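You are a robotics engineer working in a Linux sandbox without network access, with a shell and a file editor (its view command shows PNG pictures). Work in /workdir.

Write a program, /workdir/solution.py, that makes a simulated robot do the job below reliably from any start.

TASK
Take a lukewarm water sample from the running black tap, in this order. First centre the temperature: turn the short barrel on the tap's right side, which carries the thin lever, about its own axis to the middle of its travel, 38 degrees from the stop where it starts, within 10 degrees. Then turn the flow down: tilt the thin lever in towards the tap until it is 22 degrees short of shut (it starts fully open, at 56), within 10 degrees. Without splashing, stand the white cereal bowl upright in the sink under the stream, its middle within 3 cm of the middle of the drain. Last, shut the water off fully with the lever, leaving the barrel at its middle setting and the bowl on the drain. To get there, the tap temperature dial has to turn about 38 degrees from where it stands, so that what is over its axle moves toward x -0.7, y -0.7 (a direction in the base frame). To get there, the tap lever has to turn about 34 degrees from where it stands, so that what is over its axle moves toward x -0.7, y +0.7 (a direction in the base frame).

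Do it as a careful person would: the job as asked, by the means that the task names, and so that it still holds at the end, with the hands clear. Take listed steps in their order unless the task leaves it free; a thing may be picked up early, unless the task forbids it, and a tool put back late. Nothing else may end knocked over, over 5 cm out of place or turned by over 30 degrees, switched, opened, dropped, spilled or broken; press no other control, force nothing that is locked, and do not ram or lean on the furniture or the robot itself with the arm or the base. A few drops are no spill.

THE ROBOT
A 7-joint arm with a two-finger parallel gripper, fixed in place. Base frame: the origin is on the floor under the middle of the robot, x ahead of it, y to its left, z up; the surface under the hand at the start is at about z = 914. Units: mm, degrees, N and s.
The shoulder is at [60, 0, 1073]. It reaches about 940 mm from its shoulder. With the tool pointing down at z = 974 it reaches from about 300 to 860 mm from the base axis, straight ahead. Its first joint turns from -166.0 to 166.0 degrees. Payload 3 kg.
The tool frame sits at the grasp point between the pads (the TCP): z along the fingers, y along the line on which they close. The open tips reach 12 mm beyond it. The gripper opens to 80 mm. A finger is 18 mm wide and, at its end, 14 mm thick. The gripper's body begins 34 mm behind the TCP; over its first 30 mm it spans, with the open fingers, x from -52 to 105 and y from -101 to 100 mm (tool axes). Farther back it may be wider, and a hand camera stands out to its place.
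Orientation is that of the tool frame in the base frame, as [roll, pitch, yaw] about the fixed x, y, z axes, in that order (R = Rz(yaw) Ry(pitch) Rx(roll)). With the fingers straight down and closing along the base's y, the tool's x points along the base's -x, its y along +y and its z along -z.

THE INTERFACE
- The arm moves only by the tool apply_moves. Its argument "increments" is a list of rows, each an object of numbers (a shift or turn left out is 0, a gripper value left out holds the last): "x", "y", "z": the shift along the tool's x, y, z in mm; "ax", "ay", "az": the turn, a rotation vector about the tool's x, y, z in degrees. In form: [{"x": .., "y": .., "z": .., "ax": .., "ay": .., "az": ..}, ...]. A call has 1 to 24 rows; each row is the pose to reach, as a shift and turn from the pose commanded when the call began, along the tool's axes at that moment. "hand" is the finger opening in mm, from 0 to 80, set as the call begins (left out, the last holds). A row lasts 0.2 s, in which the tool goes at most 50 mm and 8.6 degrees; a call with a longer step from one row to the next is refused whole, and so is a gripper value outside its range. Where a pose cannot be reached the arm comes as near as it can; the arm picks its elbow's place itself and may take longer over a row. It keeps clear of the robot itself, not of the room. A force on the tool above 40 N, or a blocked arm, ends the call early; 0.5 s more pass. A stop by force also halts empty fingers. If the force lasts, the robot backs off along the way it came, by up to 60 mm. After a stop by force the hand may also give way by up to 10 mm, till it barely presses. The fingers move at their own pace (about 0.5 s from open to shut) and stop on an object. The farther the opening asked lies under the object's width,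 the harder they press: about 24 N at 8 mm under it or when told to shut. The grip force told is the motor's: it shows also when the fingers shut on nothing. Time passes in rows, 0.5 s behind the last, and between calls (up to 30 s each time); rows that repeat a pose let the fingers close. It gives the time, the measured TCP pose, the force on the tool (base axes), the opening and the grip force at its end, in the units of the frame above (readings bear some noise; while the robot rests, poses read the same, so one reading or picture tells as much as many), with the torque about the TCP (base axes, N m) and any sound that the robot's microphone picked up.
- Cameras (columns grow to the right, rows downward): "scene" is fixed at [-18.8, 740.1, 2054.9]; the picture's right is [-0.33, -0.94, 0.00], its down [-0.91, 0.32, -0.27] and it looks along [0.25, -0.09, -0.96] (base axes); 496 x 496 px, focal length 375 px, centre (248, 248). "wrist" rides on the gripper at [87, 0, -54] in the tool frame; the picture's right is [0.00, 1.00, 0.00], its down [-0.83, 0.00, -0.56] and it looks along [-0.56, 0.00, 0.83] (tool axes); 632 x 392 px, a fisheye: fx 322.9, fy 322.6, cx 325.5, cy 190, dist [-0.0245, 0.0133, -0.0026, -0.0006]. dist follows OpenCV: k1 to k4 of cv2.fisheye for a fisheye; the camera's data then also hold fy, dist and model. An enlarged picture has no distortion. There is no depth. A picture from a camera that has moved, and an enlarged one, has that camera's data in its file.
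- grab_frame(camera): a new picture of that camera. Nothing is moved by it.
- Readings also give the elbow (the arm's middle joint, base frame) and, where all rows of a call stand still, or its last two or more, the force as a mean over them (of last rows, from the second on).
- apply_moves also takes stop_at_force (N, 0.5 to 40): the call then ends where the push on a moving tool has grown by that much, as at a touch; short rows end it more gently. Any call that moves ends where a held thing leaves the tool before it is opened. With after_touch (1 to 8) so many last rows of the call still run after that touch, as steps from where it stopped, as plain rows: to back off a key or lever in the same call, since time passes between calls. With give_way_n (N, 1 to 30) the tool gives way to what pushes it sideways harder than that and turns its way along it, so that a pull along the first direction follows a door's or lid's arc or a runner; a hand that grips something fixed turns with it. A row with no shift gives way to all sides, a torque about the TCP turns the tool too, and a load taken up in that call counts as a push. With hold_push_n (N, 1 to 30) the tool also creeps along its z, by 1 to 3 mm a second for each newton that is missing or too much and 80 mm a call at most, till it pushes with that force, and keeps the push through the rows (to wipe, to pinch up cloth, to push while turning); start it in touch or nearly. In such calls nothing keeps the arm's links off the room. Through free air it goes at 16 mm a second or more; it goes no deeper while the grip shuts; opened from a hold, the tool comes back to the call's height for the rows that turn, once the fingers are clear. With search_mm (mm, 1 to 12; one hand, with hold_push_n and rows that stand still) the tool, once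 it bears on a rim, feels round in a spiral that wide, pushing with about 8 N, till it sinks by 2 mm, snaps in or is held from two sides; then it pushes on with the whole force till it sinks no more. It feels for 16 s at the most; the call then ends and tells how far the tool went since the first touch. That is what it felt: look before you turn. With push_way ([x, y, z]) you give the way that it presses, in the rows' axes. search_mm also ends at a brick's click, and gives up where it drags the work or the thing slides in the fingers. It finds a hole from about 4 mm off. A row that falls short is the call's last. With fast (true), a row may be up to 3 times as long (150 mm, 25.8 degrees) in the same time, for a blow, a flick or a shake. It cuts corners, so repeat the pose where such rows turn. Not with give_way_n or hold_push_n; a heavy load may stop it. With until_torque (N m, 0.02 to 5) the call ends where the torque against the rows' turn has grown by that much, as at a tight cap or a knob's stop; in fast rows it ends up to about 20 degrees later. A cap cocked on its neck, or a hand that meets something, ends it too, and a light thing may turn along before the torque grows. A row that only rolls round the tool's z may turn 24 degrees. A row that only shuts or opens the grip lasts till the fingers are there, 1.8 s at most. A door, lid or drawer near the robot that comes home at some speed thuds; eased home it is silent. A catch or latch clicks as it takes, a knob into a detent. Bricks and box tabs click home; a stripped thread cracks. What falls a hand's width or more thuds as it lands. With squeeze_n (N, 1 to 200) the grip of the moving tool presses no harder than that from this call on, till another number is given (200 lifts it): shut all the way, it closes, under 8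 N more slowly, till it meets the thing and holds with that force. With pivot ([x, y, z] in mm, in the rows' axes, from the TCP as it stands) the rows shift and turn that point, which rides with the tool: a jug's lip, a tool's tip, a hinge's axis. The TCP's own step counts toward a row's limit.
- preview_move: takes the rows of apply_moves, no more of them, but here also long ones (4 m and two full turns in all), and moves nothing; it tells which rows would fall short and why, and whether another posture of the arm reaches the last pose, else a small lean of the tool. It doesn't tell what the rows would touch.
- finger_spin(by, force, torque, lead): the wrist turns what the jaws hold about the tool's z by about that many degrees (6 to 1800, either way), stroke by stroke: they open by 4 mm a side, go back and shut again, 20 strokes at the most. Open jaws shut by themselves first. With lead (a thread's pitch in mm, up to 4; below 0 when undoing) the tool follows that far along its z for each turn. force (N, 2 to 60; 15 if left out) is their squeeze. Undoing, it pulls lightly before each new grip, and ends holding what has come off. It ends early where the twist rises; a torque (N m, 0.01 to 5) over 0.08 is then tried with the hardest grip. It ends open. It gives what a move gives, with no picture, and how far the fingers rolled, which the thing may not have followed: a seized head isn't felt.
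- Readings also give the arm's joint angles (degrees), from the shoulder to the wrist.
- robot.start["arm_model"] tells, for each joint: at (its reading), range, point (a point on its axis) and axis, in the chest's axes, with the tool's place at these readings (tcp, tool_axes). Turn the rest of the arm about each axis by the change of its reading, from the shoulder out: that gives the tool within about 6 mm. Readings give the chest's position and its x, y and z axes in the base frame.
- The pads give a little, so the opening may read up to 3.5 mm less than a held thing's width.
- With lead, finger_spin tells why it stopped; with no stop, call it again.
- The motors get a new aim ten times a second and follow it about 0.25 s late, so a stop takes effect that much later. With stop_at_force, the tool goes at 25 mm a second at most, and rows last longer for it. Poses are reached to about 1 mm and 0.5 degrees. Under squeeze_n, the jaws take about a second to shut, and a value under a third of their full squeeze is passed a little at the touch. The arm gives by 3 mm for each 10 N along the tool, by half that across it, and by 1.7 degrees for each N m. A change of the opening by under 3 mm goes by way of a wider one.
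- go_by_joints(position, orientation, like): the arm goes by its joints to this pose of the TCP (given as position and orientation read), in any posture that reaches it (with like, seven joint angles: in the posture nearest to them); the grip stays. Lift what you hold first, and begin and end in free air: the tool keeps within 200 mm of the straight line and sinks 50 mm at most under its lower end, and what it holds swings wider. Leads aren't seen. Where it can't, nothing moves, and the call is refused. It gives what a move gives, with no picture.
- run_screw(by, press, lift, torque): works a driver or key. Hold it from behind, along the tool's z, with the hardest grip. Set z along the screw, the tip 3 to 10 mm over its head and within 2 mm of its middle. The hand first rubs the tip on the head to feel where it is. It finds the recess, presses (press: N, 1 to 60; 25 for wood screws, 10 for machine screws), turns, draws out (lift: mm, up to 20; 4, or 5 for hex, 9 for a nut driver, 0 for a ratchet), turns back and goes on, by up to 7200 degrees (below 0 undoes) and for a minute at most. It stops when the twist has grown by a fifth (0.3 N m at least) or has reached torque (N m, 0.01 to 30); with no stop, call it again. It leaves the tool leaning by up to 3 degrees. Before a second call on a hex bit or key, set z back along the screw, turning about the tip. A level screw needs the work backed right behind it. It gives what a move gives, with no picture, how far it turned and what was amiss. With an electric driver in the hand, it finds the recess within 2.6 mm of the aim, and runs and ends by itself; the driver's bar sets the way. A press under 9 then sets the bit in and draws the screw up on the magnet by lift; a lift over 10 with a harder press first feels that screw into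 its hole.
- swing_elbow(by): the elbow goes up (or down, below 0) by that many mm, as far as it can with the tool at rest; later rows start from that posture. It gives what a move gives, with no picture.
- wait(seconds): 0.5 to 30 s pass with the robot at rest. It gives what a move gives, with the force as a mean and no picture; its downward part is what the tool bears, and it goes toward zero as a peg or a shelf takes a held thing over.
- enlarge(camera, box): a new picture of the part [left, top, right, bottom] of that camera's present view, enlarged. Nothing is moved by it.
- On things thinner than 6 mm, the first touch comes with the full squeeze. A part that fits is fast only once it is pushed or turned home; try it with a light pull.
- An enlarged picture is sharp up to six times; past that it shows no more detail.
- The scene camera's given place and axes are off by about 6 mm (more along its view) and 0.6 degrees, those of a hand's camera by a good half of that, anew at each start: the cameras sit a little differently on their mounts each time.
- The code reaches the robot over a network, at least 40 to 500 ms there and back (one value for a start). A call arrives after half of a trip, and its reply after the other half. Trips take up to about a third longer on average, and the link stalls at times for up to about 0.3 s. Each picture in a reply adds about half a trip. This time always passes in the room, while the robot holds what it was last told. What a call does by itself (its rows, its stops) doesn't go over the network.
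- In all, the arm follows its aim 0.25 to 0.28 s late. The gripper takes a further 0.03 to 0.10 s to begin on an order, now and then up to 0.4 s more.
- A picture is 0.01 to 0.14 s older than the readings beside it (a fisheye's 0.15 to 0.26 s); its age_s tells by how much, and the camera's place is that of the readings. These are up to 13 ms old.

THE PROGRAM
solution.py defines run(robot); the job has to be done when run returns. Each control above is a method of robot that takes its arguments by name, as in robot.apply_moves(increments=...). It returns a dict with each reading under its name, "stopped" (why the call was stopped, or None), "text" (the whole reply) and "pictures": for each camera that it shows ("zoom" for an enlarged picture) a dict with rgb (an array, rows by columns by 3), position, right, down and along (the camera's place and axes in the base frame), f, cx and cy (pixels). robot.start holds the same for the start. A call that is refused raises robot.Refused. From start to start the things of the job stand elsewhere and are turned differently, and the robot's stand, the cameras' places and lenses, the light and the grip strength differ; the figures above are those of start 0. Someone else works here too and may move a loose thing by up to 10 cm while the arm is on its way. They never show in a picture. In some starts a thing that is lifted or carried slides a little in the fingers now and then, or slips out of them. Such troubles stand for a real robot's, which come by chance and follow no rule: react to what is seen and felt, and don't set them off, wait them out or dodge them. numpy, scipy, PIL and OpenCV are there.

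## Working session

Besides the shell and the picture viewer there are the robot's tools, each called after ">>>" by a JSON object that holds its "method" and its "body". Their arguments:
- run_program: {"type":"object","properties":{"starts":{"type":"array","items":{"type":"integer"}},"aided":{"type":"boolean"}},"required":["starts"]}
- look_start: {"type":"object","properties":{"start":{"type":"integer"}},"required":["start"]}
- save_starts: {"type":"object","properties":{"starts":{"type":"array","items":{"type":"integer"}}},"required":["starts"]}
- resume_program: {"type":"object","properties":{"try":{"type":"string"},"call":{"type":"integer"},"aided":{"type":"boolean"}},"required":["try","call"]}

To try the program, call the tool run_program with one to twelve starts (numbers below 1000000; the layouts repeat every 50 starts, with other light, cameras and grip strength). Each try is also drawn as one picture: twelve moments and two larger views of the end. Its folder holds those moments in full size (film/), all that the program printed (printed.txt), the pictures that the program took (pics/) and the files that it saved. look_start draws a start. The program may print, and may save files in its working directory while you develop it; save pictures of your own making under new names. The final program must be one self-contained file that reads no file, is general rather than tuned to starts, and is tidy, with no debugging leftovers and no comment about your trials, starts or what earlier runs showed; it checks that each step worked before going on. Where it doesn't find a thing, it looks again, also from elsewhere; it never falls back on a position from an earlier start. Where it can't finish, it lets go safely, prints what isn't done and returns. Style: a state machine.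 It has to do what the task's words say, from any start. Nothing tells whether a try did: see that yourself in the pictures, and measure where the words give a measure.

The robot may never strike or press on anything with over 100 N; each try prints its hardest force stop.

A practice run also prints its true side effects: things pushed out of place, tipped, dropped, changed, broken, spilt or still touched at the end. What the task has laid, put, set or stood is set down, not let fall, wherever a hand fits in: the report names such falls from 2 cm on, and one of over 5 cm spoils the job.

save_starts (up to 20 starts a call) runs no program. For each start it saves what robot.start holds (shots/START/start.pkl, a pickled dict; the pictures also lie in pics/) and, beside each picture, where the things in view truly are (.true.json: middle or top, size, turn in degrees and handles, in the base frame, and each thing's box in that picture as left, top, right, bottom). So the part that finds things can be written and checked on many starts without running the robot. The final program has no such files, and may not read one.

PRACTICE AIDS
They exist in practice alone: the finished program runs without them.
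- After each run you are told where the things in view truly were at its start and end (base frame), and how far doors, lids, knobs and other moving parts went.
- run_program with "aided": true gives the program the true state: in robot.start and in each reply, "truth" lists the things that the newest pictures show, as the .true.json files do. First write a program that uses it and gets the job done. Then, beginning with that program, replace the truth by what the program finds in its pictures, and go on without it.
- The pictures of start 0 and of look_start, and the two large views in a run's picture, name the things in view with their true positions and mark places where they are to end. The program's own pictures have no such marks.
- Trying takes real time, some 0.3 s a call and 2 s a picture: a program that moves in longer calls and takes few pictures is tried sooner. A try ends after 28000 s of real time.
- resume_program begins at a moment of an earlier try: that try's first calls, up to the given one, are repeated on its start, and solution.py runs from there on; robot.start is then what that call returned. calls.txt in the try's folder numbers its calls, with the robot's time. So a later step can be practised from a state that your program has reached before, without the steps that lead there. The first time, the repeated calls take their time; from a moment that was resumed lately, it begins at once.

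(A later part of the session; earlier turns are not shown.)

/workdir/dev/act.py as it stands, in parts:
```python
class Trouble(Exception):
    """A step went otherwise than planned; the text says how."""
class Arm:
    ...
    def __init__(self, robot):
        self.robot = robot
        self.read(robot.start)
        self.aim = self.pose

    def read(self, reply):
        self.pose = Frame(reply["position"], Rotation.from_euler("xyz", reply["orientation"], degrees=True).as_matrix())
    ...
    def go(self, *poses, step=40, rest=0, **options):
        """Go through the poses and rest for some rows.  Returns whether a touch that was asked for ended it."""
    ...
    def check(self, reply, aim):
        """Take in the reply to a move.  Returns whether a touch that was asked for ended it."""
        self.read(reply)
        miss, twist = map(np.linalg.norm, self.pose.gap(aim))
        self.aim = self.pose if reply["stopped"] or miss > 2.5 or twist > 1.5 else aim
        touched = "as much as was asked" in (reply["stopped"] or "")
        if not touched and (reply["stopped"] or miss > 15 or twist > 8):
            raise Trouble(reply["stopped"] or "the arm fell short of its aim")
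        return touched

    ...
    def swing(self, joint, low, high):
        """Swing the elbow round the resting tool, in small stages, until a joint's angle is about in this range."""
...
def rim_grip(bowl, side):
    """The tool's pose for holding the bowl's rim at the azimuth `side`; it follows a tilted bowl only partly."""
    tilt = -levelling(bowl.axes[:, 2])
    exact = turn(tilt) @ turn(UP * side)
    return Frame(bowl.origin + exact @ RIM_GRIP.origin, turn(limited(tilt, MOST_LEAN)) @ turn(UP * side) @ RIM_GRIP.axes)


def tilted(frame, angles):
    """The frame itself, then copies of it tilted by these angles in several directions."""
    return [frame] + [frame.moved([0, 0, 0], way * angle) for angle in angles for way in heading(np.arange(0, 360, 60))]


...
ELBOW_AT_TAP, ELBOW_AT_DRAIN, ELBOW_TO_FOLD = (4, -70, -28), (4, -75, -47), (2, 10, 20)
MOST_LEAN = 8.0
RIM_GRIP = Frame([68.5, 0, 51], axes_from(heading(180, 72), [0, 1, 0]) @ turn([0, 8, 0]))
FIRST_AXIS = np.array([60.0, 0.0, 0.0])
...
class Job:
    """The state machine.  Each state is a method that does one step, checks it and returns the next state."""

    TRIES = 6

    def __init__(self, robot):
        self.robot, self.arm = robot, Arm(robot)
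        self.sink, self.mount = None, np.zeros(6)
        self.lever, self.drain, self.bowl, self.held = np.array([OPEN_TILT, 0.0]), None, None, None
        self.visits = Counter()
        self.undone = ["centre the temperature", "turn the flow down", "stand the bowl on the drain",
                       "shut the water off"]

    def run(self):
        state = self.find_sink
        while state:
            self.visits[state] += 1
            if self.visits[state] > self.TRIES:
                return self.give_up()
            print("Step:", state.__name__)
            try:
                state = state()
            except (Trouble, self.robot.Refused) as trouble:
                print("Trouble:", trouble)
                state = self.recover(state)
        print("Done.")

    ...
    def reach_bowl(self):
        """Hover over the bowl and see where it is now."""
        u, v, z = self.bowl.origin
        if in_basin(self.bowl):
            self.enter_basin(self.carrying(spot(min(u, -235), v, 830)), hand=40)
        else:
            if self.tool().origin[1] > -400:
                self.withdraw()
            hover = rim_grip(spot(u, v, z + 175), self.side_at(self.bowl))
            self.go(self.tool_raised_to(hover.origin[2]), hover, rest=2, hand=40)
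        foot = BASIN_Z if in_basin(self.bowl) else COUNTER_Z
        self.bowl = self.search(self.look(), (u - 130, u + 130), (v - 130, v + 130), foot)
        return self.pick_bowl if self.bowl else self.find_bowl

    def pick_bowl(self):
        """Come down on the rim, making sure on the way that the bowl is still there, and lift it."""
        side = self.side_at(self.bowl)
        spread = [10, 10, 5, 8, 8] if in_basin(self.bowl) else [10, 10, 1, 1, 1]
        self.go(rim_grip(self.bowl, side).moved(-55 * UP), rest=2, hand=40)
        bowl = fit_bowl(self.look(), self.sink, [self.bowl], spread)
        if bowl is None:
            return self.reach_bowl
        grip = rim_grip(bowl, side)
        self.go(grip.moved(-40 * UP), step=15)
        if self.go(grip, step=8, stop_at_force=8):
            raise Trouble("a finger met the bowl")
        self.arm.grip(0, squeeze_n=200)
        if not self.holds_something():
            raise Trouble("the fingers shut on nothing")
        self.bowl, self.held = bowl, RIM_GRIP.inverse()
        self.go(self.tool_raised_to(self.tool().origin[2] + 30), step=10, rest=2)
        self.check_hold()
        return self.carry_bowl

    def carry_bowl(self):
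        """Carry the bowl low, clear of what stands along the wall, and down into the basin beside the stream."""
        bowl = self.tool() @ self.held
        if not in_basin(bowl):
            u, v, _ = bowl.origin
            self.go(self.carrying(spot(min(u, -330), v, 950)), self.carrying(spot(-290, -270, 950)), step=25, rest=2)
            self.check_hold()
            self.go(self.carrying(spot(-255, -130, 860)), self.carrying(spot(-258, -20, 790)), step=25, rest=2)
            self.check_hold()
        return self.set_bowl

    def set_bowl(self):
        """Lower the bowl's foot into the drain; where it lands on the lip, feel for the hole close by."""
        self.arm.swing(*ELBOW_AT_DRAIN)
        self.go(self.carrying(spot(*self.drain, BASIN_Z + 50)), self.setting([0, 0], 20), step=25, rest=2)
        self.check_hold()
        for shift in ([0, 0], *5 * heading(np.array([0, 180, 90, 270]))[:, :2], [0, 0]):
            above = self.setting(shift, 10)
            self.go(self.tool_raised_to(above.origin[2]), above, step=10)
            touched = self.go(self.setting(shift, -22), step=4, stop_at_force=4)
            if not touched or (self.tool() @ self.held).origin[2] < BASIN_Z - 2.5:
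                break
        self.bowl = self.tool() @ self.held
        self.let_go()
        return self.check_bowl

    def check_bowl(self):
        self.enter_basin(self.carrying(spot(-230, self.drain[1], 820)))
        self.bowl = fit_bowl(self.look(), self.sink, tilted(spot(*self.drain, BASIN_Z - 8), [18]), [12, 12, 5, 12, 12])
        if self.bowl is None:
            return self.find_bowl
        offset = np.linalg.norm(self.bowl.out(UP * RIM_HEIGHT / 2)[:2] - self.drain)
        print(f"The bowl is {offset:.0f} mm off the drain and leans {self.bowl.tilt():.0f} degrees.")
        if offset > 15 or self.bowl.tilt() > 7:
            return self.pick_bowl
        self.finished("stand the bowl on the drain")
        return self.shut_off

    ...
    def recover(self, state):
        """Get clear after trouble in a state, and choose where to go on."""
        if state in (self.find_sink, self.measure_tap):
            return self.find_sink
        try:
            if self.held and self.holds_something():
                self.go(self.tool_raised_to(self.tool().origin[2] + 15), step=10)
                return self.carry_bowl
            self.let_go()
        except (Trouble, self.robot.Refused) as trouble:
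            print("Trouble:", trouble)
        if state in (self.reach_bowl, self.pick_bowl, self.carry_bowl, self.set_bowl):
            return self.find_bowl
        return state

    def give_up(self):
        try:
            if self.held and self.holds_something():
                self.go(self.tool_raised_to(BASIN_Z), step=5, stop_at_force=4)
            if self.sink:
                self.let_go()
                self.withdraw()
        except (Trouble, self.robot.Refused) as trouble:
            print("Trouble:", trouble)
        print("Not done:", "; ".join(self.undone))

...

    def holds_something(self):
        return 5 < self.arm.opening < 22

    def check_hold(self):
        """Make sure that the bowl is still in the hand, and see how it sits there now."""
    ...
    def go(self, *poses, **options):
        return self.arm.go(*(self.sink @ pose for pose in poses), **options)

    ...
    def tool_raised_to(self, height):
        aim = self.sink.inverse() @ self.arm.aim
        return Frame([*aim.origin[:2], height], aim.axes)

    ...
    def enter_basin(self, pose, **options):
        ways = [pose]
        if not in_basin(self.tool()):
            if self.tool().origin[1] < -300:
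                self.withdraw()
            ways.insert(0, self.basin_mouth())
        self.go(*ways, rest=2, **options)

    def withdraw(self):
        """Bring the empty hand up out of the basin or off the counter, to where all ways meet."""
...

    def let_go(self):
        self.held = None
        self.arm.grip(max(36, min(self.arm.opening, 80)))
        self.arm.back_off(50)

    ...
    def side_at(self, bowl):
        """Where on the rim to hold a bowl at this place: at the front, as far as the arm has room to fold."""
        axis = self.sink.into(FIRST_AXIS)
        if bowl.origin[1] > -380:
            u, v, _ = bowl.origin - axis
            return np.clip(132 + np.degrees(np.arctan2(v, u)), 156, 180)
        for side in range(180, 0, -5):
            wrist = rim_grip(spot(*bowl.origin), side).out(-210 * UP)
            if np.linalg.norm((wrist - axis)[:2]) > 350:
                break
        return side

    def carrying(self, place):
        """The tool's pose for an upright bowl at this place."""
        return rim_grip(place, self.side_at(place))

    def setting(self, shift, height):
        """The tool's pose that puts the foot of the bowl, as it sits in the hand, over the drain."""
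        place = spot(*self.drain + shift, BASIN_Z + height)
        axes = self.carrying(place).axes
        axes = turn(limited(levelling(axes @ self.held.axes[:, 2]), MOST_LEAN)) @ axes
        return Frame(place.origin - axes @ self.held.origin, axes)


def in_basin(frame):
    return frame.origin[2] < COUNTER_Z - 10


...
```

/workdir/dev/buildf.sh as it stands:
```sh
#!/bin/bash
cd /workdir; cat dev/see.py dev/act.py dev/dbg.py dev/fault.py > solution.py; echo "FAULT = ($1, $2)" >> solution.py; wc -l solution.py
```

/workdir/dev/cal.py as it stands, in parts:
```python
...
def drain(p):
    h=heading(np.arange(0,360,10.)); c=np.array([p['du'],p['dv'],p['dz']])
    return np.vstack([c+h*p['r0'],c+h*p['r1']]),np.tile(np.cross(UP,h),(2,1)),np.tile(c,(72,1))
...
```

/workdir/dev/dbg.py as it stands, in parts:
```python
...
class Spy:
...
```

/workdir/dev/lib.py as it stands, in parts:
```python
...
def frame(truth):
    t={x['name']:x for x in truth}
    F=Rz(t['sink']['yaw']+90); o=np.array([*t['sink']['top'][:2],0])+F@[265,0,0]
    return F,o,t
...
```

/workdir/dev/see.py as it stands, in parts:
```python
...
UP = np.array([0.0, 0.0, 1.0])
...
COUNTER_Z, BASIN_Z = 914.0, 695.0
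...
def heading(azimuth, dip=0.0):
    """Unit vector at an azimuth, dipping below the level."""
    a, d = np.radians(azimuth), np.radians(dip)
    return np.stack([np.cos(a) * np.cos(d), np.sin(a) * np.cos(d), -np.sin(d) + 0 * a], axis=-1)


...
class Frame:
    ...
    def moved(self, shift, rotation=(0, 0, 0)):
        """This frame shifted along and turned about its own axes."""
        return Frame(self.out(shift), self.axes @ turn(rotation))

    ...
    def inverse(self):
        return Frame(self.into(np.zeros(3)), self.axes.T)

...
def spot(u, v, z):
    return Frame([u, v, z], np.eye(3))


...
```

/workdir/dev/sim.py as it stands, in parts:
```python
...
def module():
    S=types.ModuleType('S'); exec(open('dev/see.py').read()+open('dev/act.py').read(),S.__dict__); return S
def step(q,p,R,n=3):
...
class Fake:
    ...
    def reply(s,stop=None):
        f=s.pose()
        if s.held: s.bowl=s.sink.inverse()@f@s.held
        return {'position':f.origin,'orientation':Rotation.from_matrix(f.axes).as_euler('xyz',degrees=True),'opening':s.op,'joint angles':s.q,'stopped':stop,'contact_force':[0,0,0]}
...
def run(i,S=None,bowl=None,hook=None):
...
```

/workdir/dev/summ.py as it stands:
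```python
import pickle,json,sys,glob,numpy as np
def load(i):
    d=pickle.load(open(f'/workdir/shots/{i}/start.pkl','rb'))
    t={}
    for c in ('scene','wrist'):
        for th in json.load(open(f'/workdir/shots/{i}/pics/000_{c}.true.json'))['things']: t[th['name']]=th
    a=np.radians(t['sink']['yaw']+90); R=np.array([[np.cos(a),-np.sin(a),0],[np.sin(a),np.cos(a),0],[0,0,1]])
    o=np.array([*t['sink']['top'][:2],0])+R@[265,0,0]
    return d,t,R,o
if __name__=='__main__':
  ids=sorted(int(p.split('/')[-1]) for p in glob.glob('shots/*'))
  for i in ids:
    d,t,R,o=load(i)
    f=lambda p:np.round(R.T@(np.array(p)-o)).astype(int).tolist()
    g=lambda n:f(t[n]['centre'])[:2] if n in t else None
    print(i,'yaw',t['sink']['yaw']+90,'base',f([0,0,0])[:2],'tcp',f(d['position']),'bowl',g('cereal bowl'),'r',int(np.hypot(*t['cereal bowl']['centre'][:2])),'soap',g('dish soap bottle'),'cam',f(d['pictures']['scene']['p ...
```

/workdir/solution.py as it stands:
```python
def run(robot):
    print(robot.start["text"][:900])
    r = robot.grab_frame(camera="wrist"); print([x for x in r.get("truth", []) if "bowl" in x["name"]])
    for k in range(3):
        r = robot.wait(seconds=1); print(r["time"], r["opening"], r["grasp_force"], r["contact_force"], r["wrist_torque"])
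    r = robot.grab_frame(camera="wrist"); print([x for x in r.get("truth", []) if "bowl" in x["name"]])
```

```bash
cd /workdir; cp dev/act.py dev/act_v2.py; python3 - <<'EOF'
import re
s=open('dev/act.py').read()
def rep(a,b):
    global s
    assert s.count(a)==1,(s.count(a),a); s=s.replace(a,b)
rep('''        self.aim = self.pose

    def read(''','''        self.aim, self.stops = self.pose, 0

    def read(''')
rep('''        if not touched and (reply["stopped"] or miss > 15 or twist > 8):
''','''        if not touched and (reply["stopped"] or miss > 15 or twist > 8):
            self.stops += 1
''')
rep('''    TRIES = 6
''','''    TRIES, STOPS = 6, 3  # It gives up after more visits to one state, or more unplanned stops of the arm.
''')
rep('''if self.visits[state] > self.TRIES:''','''if self.visits[state] > self.TRIES or self.arm.stops > self.STOPS:''')
rep('''            self.enter_basin(self.carrying(spot(min(u, -235), v, 830)), hand=40)
''','''            self.enter_basin(rim_grip(spot(min(u, -235), v, 830), self.side_at(self.bowl)), hand=40)
''')
rep('''        if not self.holds_something():
            raise Trouble("the fingers shut on nothing")''','''        if not self.grips_well():
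            raise Trouble("the fingers shut on nothing")''')
rep('''        if not self.holds_something():
            raise Trouble("the fingers missed the lever")''','''        if not self.grips_well():
            raise Trouble("the fingers missed the lever")''')
rep('''        self.check_hold()
        return self.carry_bowl

''','''        self.check_hold()
        if not self.grips_well() or (RIM_GRIP @ self.held).origin[2] < -12:
            print("The bowl has slid in the fingers; taking it anew.")
            self.put_down()
            return self.reach_bowl
        return self.carry_bowl

''')
a=s.index('    def carry_bowl'); b=s.index('    def check_bowl')
s=s[:a]+'''    def carry_bowl(self):
        """Carry the bowl low over the counter, clear of what stands along the wall, and on low over the basin's floor."""
        bowl = self.tool() @ self.held
        if not in_basin(bowl):
            u, v, _ = bowl.origin
            ways = (min(u, -330), v, 950), (-300, max(v, -400), 950), (-205, -250, 935), (-200, -235, CARRY_Z)
            self.go(*(self.holding(*place) for place in ways), step=25, rest=2)
            self.check_hold()
        self.go(self.holding(-200, -120, CARRY_Z), step=25)
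        self.arm.swing(*ELBOW_AT_DRAIN)
        self.go(self.holding(-200, -10, CARRY_Z), step=25, rest=2)
        self.check_hold()
        return self.set_bowl

    def set_bowl(self):
        """Lower the bowl's foot into the drain; where it lands on the lip, feel for the hole close by."""
        self.go(self.holding(*self.drain, BASIN_Z + 20), step=15, rest=2)
        self.check_hold()
        for shift in ([0, 0], *5 * heading(np.array([0, 180, 90, 270]))[:, :2], [0, 0]):
            above = self.holding(*self.drain + shift, BASIN_Z + 10)
            self.go(self.tool_raised_to(above.origin[2]), above, step=10)
            touched = self.go(self.tool_raised_to(above.origin[2] - 32), step=4, stop_at_force=4)
            if not touched or (self.tool() @ self.held).origin[2] < BASIN_Z - 2.5:
                break
        self.let_go()
        return self.check_bowl

'''+s[b:]
rep('''            if self.held and self.holds_something():
                self.go(self.tool_raised_to(self.tool().origin[2] + 15), step=10)''','''            if self.holds_bowl():
                self.go(self.tool_raised_to(self.tool().origin[2] + 15), step=10)''')
rep('''            if self.held and self.holds_something():
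                self.go(self.tool_raised_to(BASIN_Z), step=5, stop_at_force=4)
            if self.sink:
                self.let_go()
                self.withdraw()''','''            if self.sink:
                self.put_down() if self.holds_bowl() else self.let_go()
                self.withdraw()''')
rep('''    def holds_something(self):
        return 5 < self.arm.opening < 22
''','''    def grips_well(self):
        return 5 < self.arm.opening < 22

    def holds_bowl(self):
        return self.held is not None and self.arm.opening > 1.5
''')
rep('''        if not self.holds_something():
            raise Trouble("the bowl has left the fingers")
        tool = self.tool()
        guesses = [frame @ self.held for frame in tilted(tool, [10, 22])]
''','''        if not self.holds_bowl():
            raise Trouble("the bowl has left the fingers")
        tool = self.tool()
        guesses = [frame.moved(slide * UP) @ self.held for frame in tilted(tool, [10, 22]) for slide in (0, 16)]
''')
rep('''    def let_go(self):
''','''    def put_down(self):
        self.go(self.tool_raised_to(BASIN_Z), step=4, stop_at_force=4)
        self.let_go()

    def let_go(self):
''')
rep('''        if bowl.origin[1] > -380:
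            u, v, _ = bowl.origin - axis
            return np.clip(132 + np.degrees(np.arctan2(v, u)), 156, 180)
''','''        u, v, z = bowl.origin
        if v > -380:
            side = np.clip(132 + np.degrees(np.arctan2(v - axis[1], u - axis[0])), 156, 180)
            clear_of_front = np.interp(u + max(z - BASIN_Z, 0), (-340, -300, -180, -170), (80, 92, 155, 180))
            clear_of_end = np.interp(v, (-310, -240), (135, 180))
            return min(side, clear_of_front, clear_of_end)
''')
rep('''    def setting(self, shift, height):
        """The tool's pose that puts the foot of the bowl, as it sits in the hand, over the drain."""
        place = spot(*self.drain + shift, BASIN_Z + height)
''','''    def holding(self, u, v, z):
        """The tool's pose that puts the foot of the bowl, as it sits in the hand, at this place."""
        place = spot(u, v, z)
''')
rep('MOST_LEAN = 8.0\n','MOST_LEAN, CARRY_Z = 8.0, BASIN_Z + 40\n')
open('dev/act.py','w').write(s)
EOF
cat > dev/t26.py <<'EOF'
import sys; sys.path.insert(0,'dev')
import sim, numpy as np
from multiprocessing import Pool
def one(i):
    r=sim.run(i); o={}
    for st,q,c,p in r.log:
        if st in('carry_bowl','set_bowl'):
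            for k,v in c.items():
                if v<30 and v<o.get((st[:3],k),(99,))[0]: o[st[:3],k]=(int(v),*p.round().astype(int).tolist())
    Q=np.array([x[1] for x in r.log if x[0] in('carry_bowl','set_bowl')])
    return f"{i} {[int(round(x)) for x in r.b]} {[x for x in r.out if 'Trou' in x or 'Not' in x]} "+' '.join(f'{a}:{b}{v}' for (a,b),v in o.items())+f" q4min {Q[:,3].min():.0f} sw {[x[1:] for x in r.swings if 'carry' in x[0]]}"
if __name__=='__main__':
    with Pool(2) as p:
        for l in p.map(one,[int(a) for a in sys.argv[1:]] or range(36)): print(l)
EOF
OMP_NUM_THREADS=1 python3 dev/t26.py 0 1 2 3 4 5 6 7 8 10 11 12 14 19 20 27 31 33
```

```text
0 [-855, -450, 45] [] car:arm_counter(7, -267, 1, 787) car:stream(0, -266, -39, 787) set:stream(0, -255, 4, 780) set:arm_counter(11, -255, 4, 780) set:counter(19, -231, 8, 737) q4min 62 sw []
1 [-805, -500, -45] [] car:arm_counter(13, -267, 1, 786) car:stream(0, -266, -40, 786) set:stream(0, -255, 3, 780) set:arm_counter(18, -255, 3, 780) set:counter(18, -231, 8, 736) q4min 85 sw []
2 [-705, -650, 0] [] car:arm_counter(14, -269, -9, 787) car:stream(1, -269, -53, 787) set:stream(1, -257, -7, 780) set:arm_counter(20, -257, -7, 780) set:counter(19, -233, -4, 737) q4min 60 sw []
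3 [-805, -500, 0] [] car:arm_counter(7, -268, -103, 786) car:stream(0, -269, -42, 786) set:stream(1, -257, 1, 779) set:arm_counter(17, -257, 1, 779) set:counter(18, -233, 6, 736) q4min 80 sw [(-34, -47, 14, 4)]
4 [-755, -650, -45] [] car:arm_counter(7, -268, -11, 786) car:stream(0, -268, -32, 786) set:stream(0, -256, -9, 779) set:arm_counter(13, -256, -9, 779) set:counter(18, -232, -5, 736) q4min 61 sw []
5 [-755, -650, 0] [] car:arm_counter(5, -268, -119, 786) car:stream(1, -268, -54, 786) set:stream(0, -256, -8, 779) set:arm_counter(14, -232, -5, 736) set:counter(18, -232, -5, 736) q4min 43 sw [(-29, -46, 18, 6)]
6 [-855, -351, 45] [] car:arm_counter(12, -266, 9, 786) car:stream(0, -265, -32, 786) set:stream(-2, -254, 11, 779) set:arm_counter(17, -254, 11, 779) set:counter(18, -230, 16, 736) q4min 83 sw []
7 [-855, -450, 0] [] car:arm_counter(16, -265, 4, 788) car:stream(-1, -264, -37, 788) set:stream(0, -253, 6, 781) set:arm_counter(22, -253, 6, 781) set:counter(19, -229, 10, 737) q4min 76 sw []
8 [-755, -600, 0] [] car:arm_counter(7, -269, -136, 787) car:stream(2, -270, -52, 787) set:stream(1, -258, -8, 780) set:arm_counter(20, -258, -8, 780) set:counter(19, -234, -4, 737) q4min 68 sw [(-31, -47, 17, 5)]
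10 [-855, -250, 45] [] car:arm_counter(12, -263, -207, 786) car:stream(-1, -263, -5, 786) set:stream(-2, -251, 19, 779) set:arm_counter(26, -251, 19, 779) set:counter(17, -227, 23, 735) q4min 95 sw []
11 [-755, -650, 0] [] car:arm_counter(0, -269, -118, 785) car:stream(2, -269, -53, 785) set:stream(1, -257, -8, 779) set:arm_counter(13, -234, -4, 735) set:counter(18, -234, -4, 735) q4min 43 sw [(-25, -47, 22, 10)]
12 [-755, -650, 0] [] car:arm_counter(6, -270, -118, 786) car:stream(2, -270, -52, 786) set:stream(2, -258, -7, 779) set:arm_counter(13, -234, -3, 736) set:counter(18, -234, -3, 736) q4min 43 sw [(-32, -47, 15, 5)]
14 [-755, -600, -45] [] car:arm_counter(8, -268, -111, 786) car:stream(1, -269, -50, 786) set:stream(0, -257, -7, 779) set:arm_counter(20, -257, -7, 779) set:counter(18, -233, -2, 736) q4min 75 sw [(-34, -47, 14, 3)]
19 [-755, -550, 0] [] car:arm_counter(12, -268, -11, 785) car:stream(1, -268, -52, 785) set:stream(0, -256, -8, 779) set:arm_counter(18, -256, -8, 779) set:counter(17, -232, -3, 735) q4min 82 sw []
20 [-755, -550, 0] [] car:arm_counter(18, -269, -9, 786) car:stream(0, -269, -50, 786) set:stream(1, -257, -6, 780) set:arm_counter(25, -257, -6, 780) set:counter(17, -233, -1, 735) q4min 81 sw []
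27 [-855, -450, -45] [] car:arm_counter(11, -266, 8, 786) car:stream(0, -265, -33, 786) set:stream(-1, -254, 10, 779) set:arm_counter(17, -254, 10, 779) set:counter(17, -230, 15, 735) q4min 80 sw []
31 [-755, -650, -90] [] car:arm_counter(5, -269, -111, 786) car:stream(1, -269, -49, 786) set:stream(0, -257, -5, 780) set:arm_counter(10, -257, -5, 780) set:counter(19, -234, 0, 736) q4min 51 sw [(-35, -47, 12, 3)]
33 [-805, -600, -45] [] car:arm_counter(5, -269, -108, 784) car:stream(2, -270, -47, 784) set:stream(0, -258, -4, 777) set:arm_counter(11, -258, -4, 777) set:counter(18, -234, 1, 736) q4min 61 sw [(-35, -47, 12, 4)]
```

```bash
cd /workdir; python3 - <<'EOF'
s=open('dev/act.py').read()
def rep(a,b):
    global s
    assert s.count(a)==1,(s.count(a),a); s=s.replace(a,b)
a=s.index('    def carry_bowl'); b=s.index('        for shift in ([0, 0]')
s=s[:a]+'''    def carry_bowl(self):
        """Carry the bowl low, clear of what stands along the wall, down into the basin and round the stream."""
        bowl = self.tool() @ self.held
        u, v, _ = bowl.origin
        if not in_basin(bowl):
            ways = (min(u, -330), v, 950), (-300, max(v, -400), 950), (-230, -250, 935), (-220, -235, 785)
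            self.go(*(self.holding(*place) for place in ways), step=25, rest=2)
            self.check_hold()
        elif v < -100:
            self.go(self.holding(min(u, -220), v, 785), step=25)
        self.go(self.holding(-235, -60, 785), self.holding(-235, 10, 785), step=25, rest=2)
        self.check_hold()
        return self.set_bowl

    def set_bowl(self):
        """Lower the bowl's foot into the drain; where it lands on the lip, feel for the hole close by."""
        self.arm.swing(*ELBOW_AT_DRAIN)
        u, v = self.drain
        self.go(self.holding(u, v + 12, BASIN_Z + 45), self.holding(u, v, BASIN_Z + 20), step=25, rest=2)
        self.check_hold()
'''+s[b:]
rep('MOST_LEAN, CARRY_Z = 8.0, BASIN_Z + 40\n','MOST_LEAN = 8.0\n')
open('dev/act.py','w').write(s)
EOF
OMP_NUM_THREADS=1 python3 dev/t26.py 0 1 2 3 4 5 6 7 8 10 11 12 14 19 20 27 31 33
```

```text
0 [-855, -450, 45] [] set:stream(6, -231, 8, 767) set:arm_counter(15, -231, 8, 735) set:counter(17, -231, 8, 735) q4min 62 sw []
1 [-805, -500, -45] [] set:stream(6, -231, 8, 766) set:arm_counter(26, -238, 13, 760) set:counter(18, -231, 8, 736) q4min 85 sw []
2 [-705, -650, 0] [] set:stream(5, -233, -4, 767) set:counter(19, -233, -4, 737) q4min 59 sw []
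3 [-805, -500, 0] [] set:stream(7, -233, 6, 766) set:arm_counter(26, -241, 10, 759) set:counter(18, -233, 6, 736) q4min 80 sw []
4 [-755, -650, -45] [] set:stream(3, -232, -5, 766) set:arm_counter(24, -240, -1, 759) set:counter(18, -232, -5, 736) q4min 60 sw []
5 [-755, -650, 0] [] set:stream(4, -232, -5, 766) set:arm_counter(16, -232, -5, 736) set:counter(18, -232, -5, 736) q4min 41 sw []
6 [-855, -351, 45] [] set:stream(7, -230, 16, 766) set:arm_counter(24, -236, 21, 758) set:counter(17, -230, 16, 735) q4min 82 sw []
7 [-855, -450, 0] [] set:stream(7, -229, 10, 768) set:counter(20, -229, 10, 738) set:arm_counter(28, -236, 16, 762) q4min 76 sw []
8 [-755, -600, 0] [] set:stream(4, -234, -4, 767) set:counter(19, -234, -4, 737) set:arm_counter(28, -234, -4, 737) q4min 68 sw []
10 [-855, -250, 45] [] car:stream(29, -298, -10, 836) set:stream(7, -227, 23, 766) set:counter(18, -227, 23, 736) q4min 95 sw []
11 [-755, -650, 0] [] set:arm_counter(14, -234, -4, 735) set:stream(4, -234, -4, 765) set:counter(18, -234, -4, 735) q4min 42 sw []
12 [-755, -650, 0] [] set:stream(5, -234, -3, 766) set:arm_counter(14, -234, -3, 736) set:counter(18, -234, -3, 736) q4min 41 sw []
14 [-755, -600, -45] [] set:stream(4, -233, -2, 766) set:counter(18, -233, -2, 736) set:arm_counter(28, -241, 2, 759) q4min 75 sw []
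19 [-755, -550, 0] [] set:stream(3, -232, -3, 765) set:counter(17, -232, -3, 735) q4min 81 sw []
20 [-755, -550, 0] [] set:stream(5, -233, -1, 766) set:counter(17, -233, -1, 735) q4min 81 sw []
27 [-855, -450, -45] [] set:stream(7, -230, 15, 766) set:arm_counter(24, -237, 20, 758) set:counter(17, -230, 15, 735) q4min 80 sw []
31 [-755, -650, -90] [] set:stream(5, -234, 0, 766) set:arm_counter(13, -234, 0, 736) set:counter(19, -234, 0, 736) q4min 51 sw []
33 [-805, -600, -45] [] set:stream(5, -234, 1, 764) set:arm_counter(18, -242, 5, 760) set:counter(18, -234, 1, 736) q4min 61 sw []
```

```bash
cd /workdir; sed -i 's/self.go(self.holding(-235, -60, 785), self.holding(-235, 10, 785), step=25, rest=2)/self.go(self.holding(-235, 10, 785), step=25, rest=2)/' dev/act.py
cat > dev/t27.py <<'EOF'
import sys; sys.path.insert(0,'dev')
import sim, numpy as np
from multiprocessing import Pool
am=sim.Fake.apply_moves
def one(a):
    i,u,v=a
    def f(s,increments,**k):
        if s.state=='carry_bowl' and not getattr(s,'n0',0):
            for n in range(1,len(increments)+1):
                pass
            rep=am(s,increments,**k)
            if s.bowl.origin[2]<900:
                s.held=None; s.op=0; s.bowl=s.S.spot(u,v,695); s.n0=len(s.log); rep=s.reply('the held thing left')
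            return rep
        return am(s,increments,**k)
    sim.Fake.apply_moves=f
    r=sim.run(i); o={}
    for st,q,c,p in r.log[r.n0:]:
        if 'bowl' in st:
            for k,x in c.items():
                if x<8 and (k!='stream' or x<0) and x<o.get(k,(99,))[0]: o[k]=(int(x),st[:4],*p.round().astype(int).tolist())
    return i,u,v,[x[9:25] for x in r.out if 'Trou' in x or 'Not' in x][1:3],o
if __name__=='__main__':
    L=[int(a) for a in sys.argv[1:]]
    with Pool(2) as p:
        for l in p.imap(one,[(i,u,v) for u in (-340,-280,-230,-180,-130) for v in (-310,-250,-150,-60) for i in L]):
            if l[3] or l[4]: print(*l)
EOF
time OMP_NUM_THREADS=1 python3 dev/t27.py 0 2 10 11 20
```

```text
0 -340 -310 [] {'counter': (-4, 'carr', -372, -250, 836)}
2 -340 -310 [] {'counter': (-4, 'carr', -372, -250, 836)}
10 -340 -310 [] {'counter': (-4, 'carr', -372, -250, 836)}
11 -340 -310 [] {'counter': (-4, 'carr', -372, -250, 836)}
20 -340 -310 [] {'counter': (-4, 'carr', -372, -250, 836)}
0 -340 -250 [] {'counter': (-4, 'carr', -372, -190, 836)}
2 -340 -250 [] {'counter': (-4, 'carr', -372, -190, 836)}
10 -340 -250 [] {'counter': (-4, 'carr', -372, -190, 836)}
11 -340 -250 [] {'counter': (-4, 'carr', -372, -190, 836)}
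20 -340 -250 [] {'counter': (-4, 'carr', -372, -190, 836)}
0 -340 -150 [] {'counter': (-4, 'carr', -372, -90, 836)}
2 -340 -150 [] {'counter': (-4, 'carr', -372, -90, 836)}
10 -340 -150 [] {'counter': (-4, 'carr', -372, -90, 836)}
11 -340 -150 [] {'counter': (-4, 'carr', -372, -90, 836)}
20 -340 -150 [] {'counter': (-4, 'carr', -372, -90, 836)}
2 -340 -60 ['the arm fell sho', 'the arm fell sho'] {'counter': (-28, 'pick', -422, -163, 760), 'arm_counter': (-7, 'pick', -422, -163, 760)}
11 -340 -60 ['the arm fell sho', 'the arm fell sho'] {'counter': (-173, 'reac', -61, -637, 737), 'arm_counter': (-80, 'reac', -61, -637, 737)}
2 -280 -60 ['the arm fell sho', 'the arm fell sho'] {'counter': (-22, 'pick', -340, -151, 725), 'arm_counter': (-1, 'pick', -372, -177, 752)}
11 -280 -60 ['the arm fell sho', 'the arm fell sho'] {}
11 -230 -60 ['the arm fell sho', 'the arm fell sho'] {}
0 -180 -60 [] {'stream': (-3, 'pick', -249, -23, 776)}
2 -180 -60 [] {'stream': (-3, 'pick', -249, -23, 776)}
10 -180 -60 [] {'stream': (-3, 'pick', -249, -23, 776)}
11 -180 -60 [] {'stream': (-3, 'pick', -249, -23, 776)}
20 -180 -60 [] {'stream': (-3, 'pick', -249, -23, 776)}
0 -130 -60 [] {'stream': (-3, 'pick', -200, -38, 761)}
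2 -130 -60 [] {'stream': (-3, 'pick', -199, -60, 776)}
10 -130 -60 [] {'stream': (-3, 'pick', -193, -32, 776)}
11 -130 -60 [] {'stream': (-3, 'pick', -206, -54, 769)}
20 -130 -60 [] {'stream': (-3, 'pick', -200, -50, 754)}
real	3m9.423s
user	6m15.065s
sys	0m0.216s
```

```bash
cd /workdir; python3 - <<'EOF'
s=open('dev/act.py').read()
a=s.index('    def carry_bowl'); b=s.index('    def set_bowl')
s=s[:a]+'''    def carry_bowl(self):
        """Carry the bowl low, clear of what stands along the wall, down into the basin and round the stream."""
        bowl = self.tool() @ self.held
        u, v, _ = bowl.origin
        ways = [] if in_basin(bowl) else [(min(u, -330), v, 950), (-300, max(v, -400), 950), (-230, -250, 935)]
        if ways or v < -100:
            self.go(*(self.holding(*place) for place in (*ways, (-220, -235, 785))), step=25, rest=2)
            self.check_hold()
        self.go(self.holding(-235, 10, 785), step=25, rest=2)
        self.check_hold()
        return self.set_bowl

'''+s[b:]
open('dev/act.py','w').write(s)
EOF
cat > dev/fault.py <<'EOF'


# ---- practice-only fault injection: the bowl is let fall part-way through a carrying call ----
_am = Spy.apply_moves
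def _faulty(s, **k):
    j = s.job
    if j.held is not None and 'hand' not in k and not getattr(s, 'dropped', False) and s.step in ('pick_bowl', 'carry_bowl', 'set_bowl'):
        key = min(FAULT, key=lambda p: np.linalg.norm(np.subtract(p, s.start['position'])))
        for n, r in enumerate(k['increments']):
            u, v, z = (j.sink.inverse() @ j.arm.aim.moved([r[a] for a in 'xyz'], [r['a' + a] for a in 'xyz']) @ j.held).origin
            if eval(FAULT[key]):
                s.dropped = True
                _am(s, **{**k, 'increments': k['increments'][:n + 1]})
                builtins.print('FAULT: dropping at', round(u), round(v), round(z))
                _am(s, increments=[{'x': 0}] * 4, hand=30)
                rep = dict(_am(s, increments=[{'x': 0}] * 6, hand=0)); rep['stopped'] = 'the held thing left the tool'
                return rep
    return _am(s, **k)
Spy.apply_moves = _faulty
EOF
cat > dev/buildf.py <<'EOF'
import sys; sys.path.insert(0,'dev')
from summ import load
F={tuple(float(x) for x in load(int(a.split(':')[0])%50)[0]['position']):a.split(':')[1] for a in sys.argv[1:]}
open('solution.py','w').write(''.join(open('dev/'+f).read() for f in ('see.py','act.py','dbg.py','fault.py'))+f'FAULT = {F!r}\n'); print(F)
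EOF
rm dev/buildf.sh; python3 dev/buildf.py "3:v>-300" "12:z<900" "20:v>-150" "0:v>-20" "2:v>-400" "10:z<730" "7:v>-460" "31:z<800"
```

```text
{(504.4, 225.0, 1153.3): 'v>-300', (251.9, 481.7, 1187.9): 'z<900', (386.2, 4.7, 1150.9): 'v>-150', (507.7, 189.4, 1217.6): 'v>-20', (307.0, 240.7, 1201.1): 'v>-400', (332.9, 370.2, 1180.3): 'z<730', (357.1, 152.5, 1210.3): 'v>-460', (510.2, -185.5, 1245.6): 'z<800'}
```

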